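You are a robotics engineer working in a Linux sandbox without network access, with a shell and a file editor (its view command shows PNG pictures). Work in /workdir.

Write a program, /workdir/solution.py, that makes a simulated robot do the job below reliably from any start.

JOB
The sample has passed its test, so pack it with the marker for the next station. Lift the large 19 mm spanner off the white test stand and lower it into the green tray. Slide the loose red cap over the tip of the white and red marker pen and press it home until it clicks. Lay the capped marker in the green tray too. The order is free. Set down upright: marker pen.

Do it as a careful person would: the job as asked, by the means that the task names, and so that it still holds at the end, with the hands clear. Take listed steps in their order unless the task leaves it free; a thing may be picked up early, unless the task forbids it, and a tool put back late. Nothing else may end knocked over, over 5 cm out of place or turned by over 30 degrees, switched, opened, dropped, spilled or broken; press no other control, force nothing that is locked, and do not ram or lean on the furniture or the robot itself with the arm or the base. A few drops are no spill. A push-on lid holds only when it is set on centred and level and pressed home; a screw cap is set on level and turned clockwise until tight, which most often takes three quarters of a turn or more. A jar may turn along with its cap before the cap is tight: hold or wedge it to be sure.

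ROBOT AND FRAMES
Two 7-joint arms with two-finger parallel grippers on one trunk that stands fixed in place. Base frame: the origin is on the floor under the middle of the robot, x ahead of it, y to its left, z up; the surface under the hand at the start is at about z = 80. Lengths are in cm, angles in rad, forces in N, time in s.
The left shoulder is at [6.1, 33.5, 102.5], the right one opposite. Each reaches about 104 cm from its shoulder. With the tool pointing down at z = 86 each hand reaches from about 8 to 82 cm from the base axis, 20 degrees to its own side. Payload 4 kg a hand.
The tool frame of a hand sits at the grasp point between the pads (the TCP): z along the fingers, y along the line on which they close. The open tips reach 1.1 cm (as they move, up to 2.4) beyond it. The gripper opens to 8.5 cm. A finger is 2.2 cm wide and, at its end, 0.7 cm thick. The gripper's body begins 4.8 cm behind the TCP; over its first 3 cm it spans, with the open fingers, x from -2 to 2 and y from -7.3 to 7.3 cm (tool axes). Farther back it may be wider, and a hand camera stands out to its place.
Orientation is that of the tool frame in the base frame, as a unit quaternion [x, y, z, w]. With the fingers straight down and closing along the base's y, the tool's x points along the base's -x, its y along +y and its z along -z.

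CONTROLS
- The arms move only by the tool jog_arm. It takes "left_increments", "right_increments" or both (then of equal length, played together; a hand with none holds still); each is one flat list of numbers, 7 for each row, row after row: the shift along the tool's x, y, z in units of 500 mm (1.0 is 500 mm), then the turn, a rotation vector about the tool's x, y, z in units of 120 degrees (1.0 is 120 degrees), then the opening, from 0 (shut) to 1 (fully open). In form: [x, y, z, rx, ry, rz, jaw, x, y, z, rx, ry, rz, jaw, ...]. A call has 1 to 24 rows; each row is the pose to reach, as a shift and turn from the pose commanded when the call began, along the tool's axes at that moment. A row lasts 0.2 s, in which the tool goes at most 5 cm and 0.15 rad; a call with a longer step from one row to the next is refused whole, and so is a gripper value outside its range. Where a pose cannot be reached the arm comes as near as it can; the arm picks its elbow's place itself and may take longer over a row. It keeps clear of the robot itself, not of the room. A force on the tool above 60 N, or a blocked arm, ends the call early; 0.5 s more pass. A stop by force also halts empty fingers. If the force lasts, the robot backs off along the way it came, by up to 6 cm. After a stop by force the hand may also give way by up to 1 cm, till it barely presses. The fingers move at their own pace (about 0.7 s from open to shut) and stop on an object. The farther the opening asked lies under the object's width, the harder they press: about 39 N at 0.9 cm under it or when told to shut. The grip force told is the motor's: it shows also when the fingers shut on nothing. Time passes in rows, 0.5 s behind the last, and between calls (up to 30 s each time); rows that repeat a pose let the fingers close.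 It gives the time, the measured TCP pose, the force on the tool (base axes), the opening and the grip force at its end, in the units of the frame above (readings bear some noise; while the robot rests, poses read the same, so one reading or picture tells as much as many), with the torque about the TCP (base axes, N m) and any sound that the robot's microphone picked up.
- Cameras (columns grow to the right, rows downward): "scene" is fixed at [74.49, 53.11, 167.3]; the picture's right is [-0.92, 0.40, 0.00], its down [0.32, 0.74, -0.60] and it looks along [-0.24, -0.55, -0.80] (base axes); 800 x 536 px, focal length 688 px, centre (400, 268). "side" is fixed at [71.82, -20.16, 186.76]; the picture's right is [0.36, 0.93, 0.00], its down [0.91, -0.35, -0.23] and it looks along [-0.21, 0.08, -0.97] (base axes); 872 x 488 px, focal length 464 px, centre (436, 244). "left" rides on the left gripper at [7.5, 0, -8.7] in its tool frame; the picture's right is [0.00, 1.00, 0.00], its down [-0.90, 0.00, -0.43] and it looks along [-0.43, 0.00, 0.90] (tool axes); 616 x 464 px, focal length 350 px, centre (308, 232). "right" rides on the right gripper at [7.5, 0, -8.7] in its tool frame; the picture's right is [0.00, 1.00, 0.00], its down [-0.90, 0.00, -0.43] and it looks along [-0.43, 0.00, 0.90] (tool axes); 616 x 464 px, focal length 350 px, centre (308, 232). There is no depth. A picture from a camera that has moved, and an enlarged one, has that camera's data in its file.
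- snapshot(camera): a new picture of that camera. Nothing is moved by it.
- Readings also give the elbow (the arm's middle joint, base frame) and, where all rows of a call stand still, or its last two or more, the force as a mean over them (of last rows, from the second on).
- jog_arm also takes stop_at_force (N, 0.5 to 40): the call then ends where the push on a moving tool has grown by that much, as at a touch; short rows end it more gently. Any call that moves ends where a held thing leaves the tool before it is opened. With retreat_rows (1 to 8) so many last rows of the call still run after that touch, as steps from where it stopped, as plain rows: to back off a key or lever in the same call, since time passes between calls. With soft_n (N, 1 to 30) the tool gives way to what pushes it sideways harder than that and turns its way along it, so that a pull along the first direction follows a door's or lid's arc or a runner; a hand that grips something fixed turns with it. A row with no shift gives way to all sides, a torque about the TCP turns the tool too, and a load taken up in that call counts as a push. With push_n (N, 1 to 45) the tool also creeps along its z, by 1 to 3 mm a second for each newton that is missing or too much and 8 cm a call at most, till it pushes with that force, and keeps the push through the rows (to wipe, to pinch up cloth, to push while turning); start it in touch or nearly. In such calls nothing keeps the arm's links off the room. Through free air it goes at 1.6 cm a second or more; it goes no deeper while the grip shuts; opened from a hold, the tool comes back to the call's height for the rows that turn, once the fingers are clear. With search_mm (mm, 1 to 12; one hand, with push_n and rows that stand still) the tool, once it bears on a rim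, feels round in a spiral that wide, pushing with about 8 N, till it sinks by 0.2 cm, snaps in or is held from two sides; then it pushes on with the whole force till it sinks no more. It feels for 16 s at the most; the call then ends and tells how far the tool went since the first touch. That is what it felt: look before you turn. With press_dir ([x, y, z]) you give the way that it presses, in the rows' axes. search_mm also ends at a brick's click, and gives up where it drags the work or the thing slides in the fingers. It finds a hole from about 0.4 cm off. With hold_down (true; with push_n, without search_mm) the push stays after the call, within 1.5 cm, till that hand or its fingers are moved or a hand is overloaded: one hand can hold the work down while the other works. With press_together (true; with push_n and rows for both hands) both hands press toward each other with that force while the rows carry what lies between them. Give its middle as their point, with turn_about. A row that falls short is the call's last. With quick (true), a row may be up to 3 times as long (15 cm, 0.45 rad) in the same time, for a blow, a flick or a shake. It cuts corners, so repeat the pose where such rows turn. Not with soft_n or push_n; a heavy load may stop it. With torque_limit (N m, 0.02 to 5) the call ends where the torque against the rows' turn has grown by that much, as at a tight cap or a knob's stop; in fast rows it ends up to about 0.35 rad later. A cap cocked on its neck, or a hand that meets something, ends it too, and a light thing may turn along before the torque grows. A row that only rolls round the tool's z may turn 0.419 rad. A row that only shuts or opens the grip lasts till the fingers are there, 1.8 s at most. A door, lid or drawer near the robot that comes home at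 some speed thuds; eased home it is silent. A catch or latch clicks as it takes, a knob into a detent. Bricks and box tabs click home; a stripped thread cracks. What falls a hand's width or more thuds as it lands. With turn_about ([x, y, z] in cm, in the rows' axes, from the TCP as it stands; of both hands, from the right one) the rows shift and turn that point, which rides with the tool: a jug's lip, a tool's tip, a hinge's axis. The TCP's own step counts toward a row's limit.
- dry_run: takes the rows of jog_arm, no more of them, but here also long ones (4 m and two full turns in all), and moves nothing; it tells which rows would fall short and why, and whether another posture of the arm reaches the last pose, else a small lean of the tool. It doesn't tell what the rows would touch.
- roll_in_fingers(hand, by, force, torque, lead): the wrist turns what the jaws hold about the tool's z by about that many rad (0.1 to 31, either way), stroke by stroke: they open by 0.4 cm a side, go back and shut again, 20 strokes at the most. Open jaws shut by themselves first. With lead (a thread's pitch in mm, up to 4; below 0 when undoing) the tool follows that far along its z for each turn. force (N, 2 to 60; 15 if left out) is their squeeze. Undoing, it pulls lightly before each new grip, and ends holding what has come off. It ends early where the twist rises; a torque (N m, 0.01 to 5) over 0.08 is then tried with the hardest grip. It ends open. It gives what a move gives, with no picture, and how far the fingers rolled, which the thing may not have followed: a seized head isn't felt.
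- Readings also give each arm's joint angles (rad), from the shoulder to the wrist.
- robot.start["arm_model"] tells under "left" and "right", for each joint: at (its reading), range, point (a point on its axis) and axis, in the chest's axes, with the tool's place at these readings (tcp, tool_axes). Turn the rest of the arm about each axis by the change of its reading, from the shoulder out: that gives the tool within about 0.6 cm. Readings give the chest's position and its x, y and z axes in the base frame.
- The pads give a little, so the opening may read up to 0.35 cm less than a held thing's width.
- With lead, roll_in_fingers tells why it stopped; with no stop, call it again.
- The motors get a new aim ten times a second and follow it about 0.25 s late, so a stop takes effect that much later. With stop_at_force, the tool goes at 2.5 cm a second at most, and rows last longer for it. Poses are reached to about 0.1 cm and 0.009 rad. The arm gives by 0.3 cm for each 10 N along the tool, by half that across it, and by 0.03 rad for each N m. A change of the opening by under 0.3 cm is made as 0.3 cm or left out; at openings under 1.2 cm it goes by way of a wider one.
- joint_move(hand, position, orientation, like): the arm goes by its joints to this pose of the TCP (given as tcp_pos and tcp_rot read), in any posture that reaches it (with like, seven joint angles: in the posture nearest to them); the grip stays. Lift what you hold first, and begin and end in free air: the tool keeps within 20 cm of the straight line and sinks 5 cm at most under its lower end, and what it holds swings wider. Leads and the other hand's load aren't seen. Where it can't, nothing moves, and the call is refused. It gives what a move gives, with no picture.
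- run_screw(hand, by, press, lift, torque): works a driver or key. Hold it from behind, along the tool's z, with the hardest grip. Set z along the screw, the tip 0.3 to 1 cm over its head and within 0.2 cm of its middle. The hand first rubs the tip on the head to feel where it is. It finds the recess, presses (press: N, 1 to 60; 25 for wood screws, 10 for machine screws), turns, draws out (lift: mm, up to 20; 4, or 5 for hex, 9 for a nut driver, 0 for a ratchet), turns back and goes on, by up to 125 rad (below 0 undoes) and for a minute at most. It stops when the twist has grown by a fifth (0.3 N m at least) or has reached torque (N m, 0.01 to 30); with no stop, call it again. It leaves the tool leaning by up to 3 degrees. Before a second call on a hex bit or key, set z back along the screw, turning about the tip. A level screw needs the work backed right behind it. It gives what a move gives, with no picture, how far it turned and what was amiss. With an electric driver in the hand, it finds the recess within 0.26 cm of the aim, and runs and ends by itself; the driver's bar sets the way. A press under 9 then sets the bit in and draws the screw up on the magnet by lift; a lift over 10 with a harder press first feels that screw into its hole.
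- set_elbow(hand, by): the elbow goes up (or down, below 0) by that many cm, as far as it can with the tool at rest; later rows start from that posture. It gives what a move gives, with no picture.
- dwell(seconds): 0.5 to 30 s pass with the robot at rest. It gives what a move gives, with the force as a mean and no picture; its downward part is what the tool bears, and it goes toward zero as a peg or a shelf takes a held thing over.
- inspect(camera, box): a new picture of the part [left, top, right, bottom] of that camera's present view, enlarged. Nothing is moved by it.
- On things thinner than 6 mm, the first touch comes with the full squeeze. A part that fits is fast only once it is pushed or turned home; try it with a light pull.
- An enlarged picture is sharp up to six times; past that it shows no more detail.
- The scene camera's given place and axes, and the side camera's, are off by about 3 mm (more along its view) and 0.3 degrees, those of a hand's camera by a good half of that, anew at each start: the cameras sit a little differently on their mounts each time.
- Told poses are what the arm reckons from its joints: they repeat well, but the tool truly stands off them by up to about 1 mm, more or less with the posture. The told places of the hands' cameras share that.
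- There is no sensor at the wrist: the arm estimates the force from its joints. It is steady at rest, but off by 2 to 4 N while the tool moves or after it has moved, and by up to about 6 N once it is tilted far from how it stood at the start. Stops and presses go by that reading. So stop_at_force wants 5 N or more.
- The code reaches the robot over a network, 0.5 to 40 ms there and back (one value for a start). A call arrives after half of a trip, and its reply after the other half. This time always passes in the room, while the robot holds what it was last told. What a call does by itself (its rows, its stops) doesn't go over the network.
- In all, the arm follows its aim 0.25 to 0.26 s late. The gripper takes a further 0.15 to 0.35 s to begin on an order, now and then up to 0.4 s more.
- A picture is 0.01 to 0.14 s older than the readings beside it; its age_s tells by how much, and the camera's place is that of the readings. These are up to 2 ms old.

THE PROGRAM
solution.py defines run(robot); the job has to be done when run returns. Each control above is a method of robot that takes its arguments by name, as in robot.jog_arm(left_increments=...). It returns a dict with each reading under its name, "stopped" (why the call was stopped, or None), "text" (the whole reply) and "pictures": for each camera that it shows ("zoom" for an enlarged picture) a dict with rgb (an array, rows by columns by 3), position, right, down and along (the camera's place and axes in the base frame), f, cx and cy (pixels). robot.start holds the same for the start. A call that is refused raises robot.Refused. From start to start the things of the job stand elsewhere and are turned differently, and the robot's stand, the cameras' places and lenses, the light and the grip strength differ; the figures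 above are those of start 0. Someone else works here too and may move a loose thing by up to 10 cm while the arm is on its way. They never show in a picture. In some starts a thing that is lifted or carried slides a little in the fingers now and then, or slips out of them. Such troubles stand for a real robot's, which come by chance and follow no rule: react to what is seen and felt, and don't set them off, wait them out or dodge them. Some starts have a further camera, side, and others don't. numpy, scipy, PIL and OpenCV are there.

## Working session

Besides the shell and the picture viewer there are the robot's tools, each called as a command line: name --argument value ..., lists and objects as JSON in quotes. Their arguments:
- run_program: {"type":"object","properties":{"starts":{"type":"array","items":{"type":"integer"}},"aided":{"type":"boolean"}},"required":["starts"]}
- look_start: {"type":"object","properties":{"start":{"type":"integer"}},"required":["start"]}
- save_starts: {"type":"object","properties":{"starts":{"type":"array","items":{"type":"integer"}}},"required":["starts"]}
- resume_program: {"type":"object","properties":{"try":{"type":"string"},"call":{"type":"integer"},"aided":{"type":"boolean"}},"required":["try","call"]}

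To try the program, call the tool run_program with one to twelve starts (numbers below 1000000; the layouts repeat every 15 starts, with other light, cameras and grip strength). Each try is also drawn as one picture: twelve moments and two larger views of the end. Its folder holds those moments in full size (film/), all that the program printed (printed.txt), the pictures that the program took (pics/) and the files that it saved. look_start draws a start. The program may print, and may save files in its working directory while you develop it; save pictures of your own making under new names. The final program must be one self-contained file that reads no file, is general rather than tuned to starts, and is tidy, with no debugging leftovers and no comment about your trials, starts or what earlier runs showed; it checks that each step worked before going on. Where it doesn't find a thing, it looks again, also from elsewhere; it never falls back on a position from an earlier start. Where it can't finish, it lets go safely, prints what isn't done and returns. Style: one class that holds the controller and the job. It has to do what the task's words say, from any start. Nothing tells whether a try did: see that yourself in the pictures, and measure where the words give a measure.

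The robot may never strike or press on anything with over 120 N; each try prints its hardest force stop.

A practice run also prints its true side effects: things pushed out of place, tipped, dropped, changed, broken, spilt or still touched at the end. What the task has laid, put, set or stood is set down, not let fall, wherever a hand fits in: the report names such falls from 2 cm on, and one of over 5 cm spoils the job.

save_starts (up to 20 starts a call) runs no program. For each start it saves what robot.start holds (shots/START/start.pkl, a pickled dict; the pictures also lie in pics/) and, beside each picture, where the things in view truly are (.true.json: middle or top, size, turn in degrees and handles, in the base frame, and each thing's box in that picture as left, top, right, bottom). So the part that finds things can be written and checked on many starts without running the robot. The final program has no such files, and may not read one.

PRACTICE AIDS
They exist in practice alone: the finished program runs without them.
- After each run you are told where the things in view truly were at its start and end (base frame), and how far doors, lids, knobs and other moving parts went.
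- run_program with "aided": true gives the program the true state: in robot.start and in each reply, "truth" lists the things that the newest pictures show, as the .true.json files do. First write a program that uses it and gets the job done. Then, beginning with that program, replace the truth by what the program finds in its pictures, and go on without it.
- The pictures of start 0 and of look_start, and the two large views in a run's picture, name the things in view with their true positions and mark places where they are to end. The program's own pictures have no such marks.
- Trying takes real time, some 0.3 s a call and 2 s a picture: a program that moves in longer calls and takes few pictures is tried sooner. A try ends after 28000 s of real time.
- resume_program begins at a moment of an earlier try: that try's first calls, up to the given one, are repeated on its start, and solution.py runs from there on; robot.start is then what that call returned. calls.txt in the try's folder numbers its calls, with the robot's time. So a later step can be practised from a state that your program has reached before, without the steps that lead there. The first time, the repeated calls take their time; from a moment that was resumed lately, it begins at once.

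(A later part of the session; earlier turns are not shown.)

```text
truly, at the end (base frame, cm): spanner middle [61.4, 14.1, 80.9], turned -144.0 degrees; pass tray top [61.3, 13.9, 80.4], turned 68.0 degrees; marker pen middle [59.2, 24.9, 86.3], turned 41.0 degrees; marker cap middle [59.1, 25.0, 91.4], turned -127.0 degrees; bottle cap middle [69.7, -38.0, 88.8], turned -98.0 degrees; bottle cap middle [70.2, -33.0, 88.8], turned -123.0 degrees; chrome electrolyte bottle middle [69.7, -38.0, 84.7], turned -98.0 degrees; nickel electrolyte bottle middle [70.2, -33.0, 84.7], turned -123.0 degrees; water beaker middle [69.0, -43.4, 83.1], turned -138.0 degrees; waste beaker middle [68.5, -49.6, 83.1], turned -140.0 degrees; test cell middle [86.3, -30.4, 97.1], slid to -0.2 (shut -0.2, open 0.4); rubber pad middle [82.5, -28.8, 84.5], turned -90.0 degrees; test head middle [92.0, -28.7, 101.9], slid to 9.0 (shut 0.0, open 10.0); pass tray middle [61.3, 13.9, 83.0], turned 68.0 degrees; left tilt foot middle [78.4, 15.5, 81.9], turned to -0.0 degrees (shut 0.0, open 95.0); balance knob middle [77.4, -8.3, 86.5], turned to 0.0 degrees (shut -120.0, open 120.0)
truly, parts that move: stop key slides from 0 (shut) to 2 (open) mm: -0 at the start, -0 to -0 on the way, -0 at the end; list key slides from 0 (shut) to 2 (open) mm: -0 at the start, -0 to -0 on the way, -0 at the end; save key slides from 0 (shut) to 2 (open) mm: -0 at the start, -0 to -0 on the way, -0 at the end; start key slides from 0 (shut) to 2 (open) mm: -0 at the start, -0 to -0 on the way, -0 at the end; end point knob turns from -60 (shut) to 60 (open) degrees: 0 at the start, 0 to 0 on the way, 0 at the end; mode key slides from 0 (shut) to 2 (open) mm: -0 at the start, -0 to -0 on the way, -0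 at the end; left tilt foot turns from 0 (shut) to 95 (open) degrees: -0 at the start, -0 to -0 on the way, -0 at the end; balance knob turns from -120 (shut) to 120 (open) degrees: 0 at the start, 0 to 0 on the way, 0 at the end
Setback: the right hand didn't get hold of the marker.
Done.

start 217: the program ran to its end; ended at 221 s after 135 calls; force stops 0; side effects: none; picture: runs/030_start217/film.png
truly, at the start (base frame, cm): spanner middle [73.2, -22.9, 85.6], turned -82.0 degrees; pass tray top [62.6, 37.1, 80.4], turned -17.0 degrees; marker pen middle [56.9, -1.9, 80.9], turned -90.0 degrees; anvil middle [52.8, -75.0, 112.9], slid to -0.0 (shut -3.0, open 3.5); handwheel middle [52.4, -75.0, 100.9], turned to -0.0 degrees (shut -1350.0, open 1560.0); stop key middle [68.7, 10.0, 87.9], slid to -0.0 (shut 0.0, open 0.2); list key middle [68.5, 6.3, 87.9], slid to -0.0 (shut 0.0, open 0.2); save key middle [68.4, 10.0, 85.7], slid to -0.0 (shut 0.0, open 0.2); start key middle [68.3, 8.1, 85.7], slid to -0.0 (shut 0.0, open 0.2); mode key middle [68.3, 6.3, 85.7], slid to -0.0 (shut 0.0, open 0.2); end point knob middle [67.5, 3.1, 86.3], turned to 0.0 degrees (shut -60.0, open 60.0); left tilt foot middle [68.4, 20.5, 81.9], turned to -0.0 degrees (shut 0.0, open 95.0); balance knob middle [67.4, -3.3, 86.5], turned to 0.0 degrees (shut -120.0, open 120.0); pass tray middle [62.6, 37.1, 83.0], turned -17.0 degrees; marker cap middle [50.9, -12.0, 82.2], turned -90.0 degrees; waste beaker middle [58.5, -44.6, 83.1], turned -140.0 degrees
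truly, at the end (base frame, cm): spanner middle [62.5, 36.8, 80.9], turned 15.0 degrees; pass tray top [62.7, 37.1, 80.4], turned -17.0 degrees; marker pen middle [55.5, 45.6, 86.3], turned -13.0 degrees; marker cap middle [55.4, 45.7, 91.4], turned -152.0 degrees; bottle cap middle [59.7, -33.0, 88.8], turned -98.0 degrees; bottle cap middle [60.2, -28.0, 88.8], turned -123.0 degrees; chrome electrolyte bottle middle [59.7, -33.0, 84.7], turned -98.0 degrees; test cell middle [76.3, -25.4, 97.1], slid to -0.2 (shut -0.2, open 0.4); water beaker middle [59.0, -38.4, 83.1], turned -138.0 degrees; waste beaker middle [58.5, -44.6, 83.1], turned -140.0 degrees; nickel electrolyte bottle middle [60.2, -28.0, 84.7], turned -123.0 degrees; pass tray middle [62.7, 37.1, 83.0], turned -17.0 degrees; test head middle [82.0, -23.7, 101.9], slid to 9.0 (shut 0.0, open 10.0); rubber pad middle [72.5, -23.8, 84.5], turned -90.0 degrees; left tilt foot middle [68.4, 20.5, 81.9], turned to -0.0 degrees (shut 0.0, open 95.0); anvil middle [52.8, -75.0, 112.9], slid to -0.0 (shut -3.0, open 3.5)
truly, parts that move: anvil slides from -30 (shut) to 35 (open) mm: -0 at the start, -0 to -0 on the way, -0 at the end; handwheel turns from -1350 (shut) to 1560 (open) degrees: -0 at the start, -0 to -0 on the way, -0 at the end; stop key slides from 0 (shut) to 2 (open) mm: -0 at the start, -0 to -0 on the way, -0 at the end; list key slides from 0 (shut) to 2 (open) mm: -0 at the start, -0 to -0 on the way, -0 at the end; save key slides from 0 (shut) to 2 (open) mm: -0 at the start, -0 to -0 on the way, -0 at the end; start key slides from 0 (shut) to 2 (open) mm: -0 at the start, -0 to -0 on the way, -0 at the end; mode key slides from 0 (shut) to 2 (open) mm: -0 at the start, -0 to -0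 on the way, -0 at the end; end point knob turns from -60 (shut) to 60 (open) degrees: 0 at the start, 0 to 0 on the way, 0 at the end
Done.

start 218: the program ran to its end; ended at 259 s after 173 calls; force stops 0; side effects: none; picture: runs/030_start218/film.png
truly, at the start (base frame, cm): spanner middle [73.2, -27.9, 85.6], turned -82.0 degrees; pass tray top [51.6, 24.6, 80.4], turned -99.0 degrees; marker pen middle [56.9, -6.9, 80.9], turned -90.0 degrees; bottle cap middle [60.2, -33.0, 88.8], turned -123.0 degrees; bottle cap middle [59.7, -38.0, 88.8], turned -98.0 degrees; nickel electrolyte bottle middle [60.2, -33.0, 84.7], turned -123.0 degrees; chrome electrolyte bottle middle [59.7, -38.0, 84.7], turned -98.0 degrees; marker cap middle [50.9, -17.0, 82.2], turned -90.0 degrees; pass tray middle [51.6, 24.6, 83.0], turned -99.0 degrees; water beaker middle [59.0, -43.4, 83.1], turned -138.0 degrees; stop key middle [68.7, 5.0, 87.9], slid to -0.0 (shut 0.0, open 0.2); list key middle [68.5, 1.3, 87.9], slid to -0.0 (shut 0.0, open 0.2); waste beaker middle [58.5, -49.6, 83.1], turned -140.0 degrees; save key middle [68.4, 5.0, 85.7], slid to -0.0 (shut 0.0, open 0.2); test cell middle [76.3, -30.4, 97.1], slid to -0.2 (shut -0.2, open 0.4); start key middle [68.3, 3.1, 85.7], slid to -0.0 (shut 0.0, open 0.2)
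truly, at the end (base frame, cm): spanner middle [52.4, 25.1, 80.9], turned -131.0 degrees; pass tray top [51.6, 24.6, 80.4], turned -99.0 degrees; marker pen middle [47.2, 35.1, 86.3], turned -40.0 degrees; bottle cap middle [59.7, -38.0, 88.8], turned -98.0 degrees; marker cap middle [47.0, 35.1, 91.4], turned -88.0 degrees; bottle cap middle [60.2, -33.0, 88.8], turned -123.0 degrees; test cell middle [76.3, -30.4, 97.1], slid to -0.2 (shut -0.2, open 0.4); chrome electrolyte bottle middle [59.7, -38.0, 84.7], turned -98.0 degrees; nickel electrolyte bottle middle [60.2, -33.0, 84.7], turned -123.0 degrees; water beaker middle [59.0, -43.4, 83.1], turned -138.0 degrees; test head middle [82.0, -28.7, 101.9], slid to 9.0 (shut 0.0, open 10.0); waste beaker middle [58.5, -49.6, 83.1], turned -140.0 degrees; rubber pad middle [72.4, -28.9, 84.5], turned -89.0 degrees; pass tray middle [51.6, 24.6, 83.0], turned -99.0 degrees; pipette plunger middle [71.0, 55.8, 81.5], slid to -0.0 (shut 0.0, open 1.5); test stand middle [79.1, -24.7, 94.4], turned -90.0 degrees
truly, parts that move: stop key slides from 0 (shut) to 2 (open) mm: -0 at the start, -0 to -0 on the way, -0 at the end; list key slides from 0 (shut) to 2 (open) mm: -0 at the start, -0 to -0 on the way, -0 at the end; save key slides from 0 (shut) to 2 (open) mm: -0 at the start, -0 to -0 on the way, -0 at the end; test cell slides from -2 (shut) to 4 (open) mm: -2 at the start, -2 to -2 on the way, -2 at the end; start key slides from 0 (shut) to 2 (open) mm: -0 at the start, -0 to -0 on the way, -0 at the end; mode key slides from 0 (shut) to 2 (open) mm: -0 at the start, -0 to -0 on the way, -0 at the end; end point knob turns from -60 (shut) to 60 (open) degrees: 0 at the start, 0 to 0 on the way, 0 at the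 end; left tilt foot turns from 0 (shut) to 95 (open) degrees: -0 at the start, -0 to -0 on the way, -0 at the end
Setback: the marker slipped out of the right hand.
Done.

start 219: the program ran to its end; ended at 218 s after 137 calls; force stops 0; side effects: none; picture: runs/030_start219/film.png
truly, at the start (base frame, cm): spanner middle [73.2, -27.9, 85.6], turned -82.0 degrees; pass tray top [57.5, 35.8, 80.4], turned -25.0 degrees; marker pen middle [56.9, -6.9, 80.9], turned -90.0 degrees; handwheel middle [52.4, -80.0, 100.9], turned to -0.0 degrees (shut -1350.0, open 1560.0); anvil middle [52.8, -80.0, 112.9], slid to -0.0 (shut -3.0, open 3.5); waste beaker middle [58.5, -49.6, 83.1], turned -140.0 degrees; stop key middle [68.7, 5.0, 87.9], slid to -0.0 (shut 0.0, open 0.2); water beaker middle [59.0, -43.4, 83.1], turned -138.0 degrees; list key middle [68.5, 1.3, 87.9], slid to -0.0 (shut 0.0, open 0.2); save key middle [68.4, 5.0, 85.7], slid to -0.0 (shut 0.0, open 0.2); start key middle [68.3, 3.1, 85.7], slid to -0.0 (shut 0.0, open 0.2); bottle cap middle [59.7, -38.0, 88.8], turned -98.0 degrees; mode key middle [68.3, 1.3, 85.7], slid to -0.0 (shut 0.0, open 0.2); pass tray middle [57.5, 35.8, 83.0], turned -25.0 degrees; left tilt foot middle [68.4, 15.5, 81.9], turned to -0.0 degrees (shut 0.0, open 95.0); end point knob middle [67.5, -1.9, 86.3], turned to 0.0 degrees (shut -60.0, open 60.0)
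truly, at the end (base frame, cm): spanner middle [57.2, 35.9, 80.9], turned 7.0 degrees; pass tray top [57.5, 35.8, 80.4], turned -25.0 degrees; marker pen middle [51.0, 45.4, 86.3], turned -6.0 degrees; marker cap middle [51.0, 45.5, 91.4], turned -144.0 degrees; bottle cap middle [59.7, -38.0, 88.8], turned -98.0 degrees; bottle cap middle [60.2, -33.0, 88.8], turned -123.0 degrees; test cell middle [76.3, -30.4, 97.1], slid to -0.2 (shut -0.2, open 0.4); chrome electrolyte bottle middle [59.7, -38.0, 84.7], turned -98.0 degrees; nickel electrolyte bottle middle [60.2, -33.0, 84.7], turned -123.0 degrees; water beaker middle [59.0, -43.4, 83.1], turned -138.0 degrees; pass tray middle [57.5, 35.8, 83.0], turned -25.0 degrees; test head middle [82.0, -28.7, 101.9], slid to 9.0 (shut 0.0, open 10.0); waste beaker middle [58.5, -49.6, 83.1], turned -140.0 degrees; rubber pad middle [72.5, -28.8, 84.5], turned -90.0 degrees; pipette plunger middle [71.0, 55.8, 81.5], slid to -0.0 (shut 0.0, open 1.5); test stand middle [79.1, -24.7, 94.4], turned -90.0 degrees
truly, parts that move: handwheel turns from -1350 (shut) to 1560 (open) degrees: -0 at the start, -0 to -0 on the way, -0 at the end; anvil slides from -30 (shut) to 35 (open) mm: -0 at the start, -0 to -0 on the way, -0 at the end; stop key slides from 0 (shut) to 2 (open) mm: -0 at the start, -0 to -0 on the way, -0 at the end; list key slides from 0 (shut) to 2 (open) mm: -0 at the start, -0 to -0 on the way, -0 at the end; save key slides from 0 (shut) to 2 (open) mm: -0 at the start, -0 to -0 on the way, -0 at the end; start key slides from 0 (shut) to 2 (open) mm: -0 at the start, -0 to -0 on the way, -0 at the end; mode key slides from 0 (shut) to 2 (open) mm: -0 at the start, -0 to -0 on the way, -0 at the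 end; left tilt foot turns from 0 (shut) to 95 (open) degrees: -0 at the start, -0 to -0 on the way, -0 at the end
Done.

start 220: the program ran to its end; ended at 244 s after 155 calls; force stops 0; side effects: none; picture: runs/030_start220/film.png
truly, at the start (base frame, cm): spanner middle [73.2, -27.9, 85.6], turned -82.0 degrees; pass tray top [52.2, 16.6, 80.4], turned 76.0 degrees; marker pen middle [56.9, -6.9, 80.9], turned -90.0 degrees; bottle cap middle [60.2, -33.0, 88.8], turned -123.0 degrees; bottle cap middle [59.7, -38.0, 88.8], turned -98.0 degrees; pass tray middle [52.2, 16.6, 83.0], turned 76.0 degrees; stop key middle [68.7, 5.0, 87.9], slid to -0.0 (shut 0.0, open 0.2); list key middle [68.5, 1.3, 87.9], slid to -0.0 (shut 0.0, open 0.2); nickel electrolyte bottle middle [60.2, -33.0, 84.7], turned -123.0 degrees; chrome electrolyte bottle middle [59.7, -38.0, 84.7], turned -98.0 degrees; save key middle [68.4, 5.0, 85.7], slid to -0.0 (shut 0.0, open 0.2); start key middle [68.3, 3.1, 85.7], slid to -0.0 (shut 0.0, open 0.2); end point knob middle [67.5, -1.9, 86.3], turned to 0.0 degrees (shut -60.0, open 60.0); mode key middle [68.3, 1.3, 85.7], slid to -0.0 (shut 0.0, open 0.2); marker cap middle [50.9, -17.0, 82.2], turned -90.0 degrees; reset button middle [67.4, -5.7, 86.0], slid to -0.0 (shut 0.0, open 0.2)
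truly, at the end (base frame, cm): spanner middle [52.3, 16.5, 80.9], turned -136.0 degrees; pass tray top [52.2, 16.6, 80.4], turned 76.0 degrees; marker pen middle [48.6, 27.1, 86.3], turned 6.0 degrees; bottle cap middle [59.7, -38.0, 88.8], turned -98.0 degrees; bottle cap middle [60.2, -33.0, 88.8], turned -123.0 degrees; marker cap middle [48.5, 27.2, 91.4], turned -132.0 degrees; test cell middle [76.3, -30.4, 97.1], slid to -0.2 (shut -0.2, open 0.4); chrome electrolyte bottle middle [59.7, -38.0, 84.7], turned -98.0 degrees; nickel electrolyte bottle middle [60.2, -33.0, 84.7], turned -123.0 degrees; water beaker middle [59.0, -43.4, 83.1], turned -138.0 degrees; test head middle [82.0, -28.7, 101.9], slid to 9.0 (shut 0.0, open 10.0); waste beaker middle [58.5, -49.6, 83.1], turned -140.0 degrees; rubber pad middle [72.5, -28.8, 84.5], turned -90.0 degrees; pipette plunger middle [71.0, 55.8, 81.5], slid to -0.0 (shut 0.0, open 1.5); pass tray middle [52.2, 16.6, 83.0], turned 76.0 degrees; test stand middle [79.1, -24.7, 94.4], turned -90.0 degrees
truly, parts that move: stop key slides from 0 (shut) to 2 (open) mm: -0 at the start, -0 to -0 on the way, -0 at the end; list key slides from 0 (shut) to 2 (open) mm: -0 at the start, -0 to -0 on the way, -0 at the end; save key slides from 0 (shut) to 2 (open) mm: -0 at the start, -0 to -0 on the way, -0 at the end; start key slides from 0 (shut) to 2 (open) mm: -0 at the start, -0 to -0 on the way, -0 at the end; end point knob turns from -60 (shut) to 60 (open) degrees: 0 at the start, 0 to 0 on the way, 0 at the end; mode key slides from 0 (shut) to 2 (open) mm: -0 at the start, -0 to -0 on the way, -0 at the end; reset button slides from 0 (shut) to 2 (open) mm: -0 at the start, -0 to -0 on the way, -0 at the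 end; left tilt foot turns from 0 (shut) to 95 (open) degrees: -0 at the start, -0 to -0 on the way, -0 at the end
Done.

start 221: the program ran to its end; ended at 190 s after 127 calls; force stops 0; side effects: none; picture: runs/030_start221/film.png
truly, at the start (base frame, cm): spanner middle [73.2, -22.9, 85.6], turned -82.0 degrees; pass tray top [50.9, 14.7, 80.4], turned -177.0 degrees; marker pen middle [56.9, -1.9, 80.9], turned -90.0 degrees; bottle cap middle [60.2, -28.0, 88.8], turned -123.0 degrees; bottle cap middle [59.7, -33.0, 88.8], turned -98.0 degrees; nickel electrolyte bottle middle [60.2, -28.0, 84.7], turned -123.0 degrees; chrome electrolyte bottle middle [59.7, -33.0, 84.7], turned -98.0 degrees; water beaker middle [59.0, -38.4, 83.1], turned -138.0 degrees; marker cap middle [50.9, -12.0, 82.2], turned -90.0 degrees; waste beaker middle [58.5, -44.6, 83.1], turned -140.0 degrees; pass tray middle [50.9, 14.7, 83.0], turned -177.0 degrees; test cell middle [76.3, -25.4, 97.1], slid to -0.2 (shut -0.2, open 0.4); stop key middle [68.7, 10.0, 87.9], slid to -0.0 (shut 0.0, open 0.2); rubber pad middle [72.5, -23.8, 84.5], turned -90.0 degrees; list key middle [68.5, 6.3, 87.9], slid to -0.0 (shut 0.0, open 0.2); save key middle [68.4, 10.0, 85.7], slid to -0.0 (shut 0.0, open 0.2)
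truly, at the end (base frame, cm): spanner middle [50.8, 14.8, 80.9], turned -29.0 degrees; pass tray top [50.9, 14.7, 80.4], turned -177.0 degrees; marker pen middle [60.3, 21.2, 86.3], turned 38.0 degrees; bottle cap middle [59.7, -33.0, 88.8], turned -98.0 degrees; bottle cap middle [60.2, -28.0, 88.8], turned -123.0 degrees; marker cap middle [60.2, 21.2, 91.4], turned -101.0 degrees; chrome electrolyte bottle middle [59.7, -33.0, 84.7], turned -98.0 degrees; test cell middle [76.3, -25.4, 97.1], slid to -0.2 (shut -0.2, open 0.4); water beaker middle [59.0, -38.4, 83.1], turned -138.0 degrees; waste beaker middle [58.5, -44.6, 83.1], turned -140.0 degrees; nickel electrolyte bottle middle [60.2, -28.0, 84.7], turned -123.0 degrees; test head middle [82.0, -23.7, 101.9], slid to 9.0 (shut 0.0, open 10.0); rubber pad middle [72.5, -23.8, 84.5], turned -90.0 degrees; left tilt foot middle [68.4, 20.5, 81.9], turned to -0.0 degrees (shut 0.0, open 95.0); anvil middle [52.8, -75.0, 112.9], slid to -0.0 (shut -3.0, open 3.5); handwheel middle [52.4, -75.0, 100.9], turned to -0.0 degrees (shut -1350.0, open 1560.0)
truly, parts that move: test cell slides from -2 (shut) to 4 (open) mm: -2 at the start, -2 to -2 on the way, -2 at the end; stop key slides from 0 (shut) to 2 (open) mm: -0 at the start, -0 to -0 on the way, -0 at the end; list key slides from 0 (shut) to 2 (open) mm: -0 at the start, -0 to -0 on the way, -0 at the end; save key slides from 0 (shut) to 2 (open) mm: -0 at the start, -0 to -0 on the way, -0 at the end; start key slides from 0 (shut) to 2 (open) mm: -0 at the start, -0 to -0 on the way, -0 at the end; mode key slides from 0 (shut) to 2 (open) mm: -0 at the start, -0 to -0 on the way, -0 at the end; end point knob turns from -60 (shut) to 60 (open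) degrees: 0 at the start, 0 to 0 on the way, 0 at the end; reset button slides from 0 (shut) to 2 (open) mm: -0 at the start, -0 to -0 on the way, -0 at the end
Done.
```

```bash
cd /workdir; ls; ls runs | tail -20; cat runs/030_start214/calls.txt | head -150; cat runs/030_start214/printed.txt
```

```text
__pycache__
dev
pics
runs
shots
solution.py
src
src_v1
src_v2
src_v3
src_v4
start0
025_start118
025_start119
025_start124
025_start125
025_start126
027_start117
028_start117
029_start117
030_start210
030_start211
030_start212
030_start213
030_start214
030_start215
030_start216
030_start217
030_start218
030_start219
030_start220
030_start221
1 0.4 s dry_run
2 5.3 s jog_arm
3 6.7 s jog_arm
4 6.7 s snapshot
5 6.8 s dry_run
6 9.6 s jog_arm
7 9.6 s snapshot
8 9.8 s dry_run
9 11.1 s jog_arm
10 17.8 s joint_move
11 17.8 s dry_run
12 20.0 s jog_arm
13 20.0 s snapshot
14 20.2 s dry_run
15 22.9 s jog_arm
16 22.9 s snapshot
17 35.5 s snapshot
18 35.5 s snapshot
19 36.4 s dry_run
20 41.0 s jog_arm
21 41.0 s snapshot
22 43.1 s jog_arm
23 43.1 s snapshot
24 44.0 s jog_arm
25 46.5 s jog_arm
26 48.0 s jog_arm
27 50.1 s jog_arm
28 51.9 s jog_arm
29 52.6 s jog_arm
30 53.4 s jog_arm
31 53.6 s dry_run
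32 58.1 s jog_arm
33 58.3 s dry_run
34 60.9 s jog_arm
35 60.9 s snapshot
36 61.1 s dry_run
37 63.2 s jog_arm
38 63.3 s snapshot
39 63.5 s dry_run
40 67.4 s jog_arm
41 67.4 s snapshot
42 68.0 s dry_run
43 70.1 s jog_arm
44 70.3 s dry_run
45 74.4 s jog_arm
46 74.5 s inspect
47 74.9 s dry_run
48 77.0 s jog_arm
49 77.1 s snapshot
50 79.2 s jog_arm
51 79.2 s snapshot
52 80.0 s jog_arm
53 82.4 s jog_arm
54 83.1 s jog_arm
55 84.5 s jog_arm
56 86.0 s jog_arm
57 86.2 s dry_run
58 89.7 s jog_arm
59 89.8 s dry_run
60 92.4 s jog_arm
61 92.4 s snapshot
62 92.6 s dry_run
63 94.8 s jog_arm
64 94.8 s snapshot
65 95.0 s dry_run
66 98.4 s jog_arm
67 98.4 s snapshot
68 98.9 s dry_run
69 102.9 s jog_arm
70 103.1 s dry_run
71 106.8 s jog_arm
72 106.8 s snapshot
73 107.0 s dry_run
74 109.0 s jog_arm
75 109.1 s snapshot
76 109.3 s dry_run
77 113.0 s jog_arm
78 113.0 s snapshot
79 113.7 s dry_run
80 116.4 s jog_arm
81 116.4 s snapshot
82 116.6 s dry_run
83 119.3 s jog_arm
84 119.3 s snapshot
85 119.5 s dry_run
86 122.7 s jog_arm
87 122.7 s snapshot
88 122.8 s dry_run
89 125.6 s jog_arm
90 125.6 s snapshot
91 126.3 s dry_run
92 128.0 s jog_arm
93 128.1 s snapshot
94 128.2 s dry_run
95 131.8 s jog_arm
96 131.8 s snapshot
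97 132.0 s dry_run
98 134.1 s jog_arm
99 134.1 s snapshot
100 134.3 s dry_run
101 137.6 s jog_arm
102 137.7 s snapshot
103 137.8 s dry_run
104 139.6 s jog_arm
105 139.6 s snapshot
106 139.8 s dry_run
107 143.3 s jog_arm
108 143.3 s snapshot
109 143.5 s dry_run
110 145.6 s jog_arm
111 145.6 s snapshot
112 145.8 s dry_run
113 149.2 s jog_arm
114 149.2 s snapshot
115 150.4 s dry_run
116 153.0 s jog_arm
117 153.0 s snapshot
118 153.2 s dry_run
119 153.2 s dry_run
120 153.2 s dry_run
121 153.3 s dry_run
122 153.4 s dry_run
123 153.4 s dry_run
124 153.5 s dry_run
125 153.5 s dry_run
126 153.6 s dry_run
127 153.7 s dry_run
128 153.7 s dry_run
129 153.7 s dry_run
130 153.8 s dry_run
131 153.9 s dry_run
132 153.9 s dry_run
133 154.0 s dry_run
134 154.1 s dry_run
135 155.8 s jog_arm
136 155.8 s snapshot
137 156.0 s dry_run
138 158.8 s jog_arm
139 158.8 s snapshot
140 159.4 s dry_run
141 161.9 s jog_arm
142 162.1 s dry_run
143 165.6 s jog_arm
144 165.7 s snapshot
145 165.8 s dry_run
146 167.8 s jog_arm
147 167.9 s snapshot
148 168.1 s dry_run
149 171.4 s jog_arm
150 171.4 s snapshot
Setback: the cap slipped out of the left hand.
Setback: the left arm didn't get there (stopped in row 1 (left hand): the held thing left the tool; the commanded pose is now the measured one).
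Setback: the cap slipped out of the left hand.
Setback: the cap wasn't found.
Setback: the cap wasn't found.
Setback: the cap is nowhere to be seen.
Setback: the cap is nowhere to be seen.
Setback: the spanner slipped out of the right hand.
Setback: the cap is nowhere to be seen.
Setback: the cap is nowhere to be seen.
Setback: the cap is nowhere to be seen.
Setback: the cap is nowhere to be seen.
Setback: the cap is nowhere to be seen.
Setback: the cap is nowhere to be seen.
Setback: the cap is nowhere to be seen.
Setback: the cap is nowhere to be seen.
Setback: the cap is nowhere to be seen.
Setback: the cap is nowhere to be seen.
Setback: the cap is nowhere to be seen.
Setback: the cap is nowhere to be seen.
Setback: the cap is nowhere to be seen.
Setback: the cap is nowhere to be seen.
Setback: the cap is nowhere to be seen.
Setback: the cap is nowhere to be seen.
Setback: the cap is nowhere to be seen.
Setback: the cap is nowhere to be seen.
Not done: the cap is not on the marker; the marker does not stand in the tray.
```

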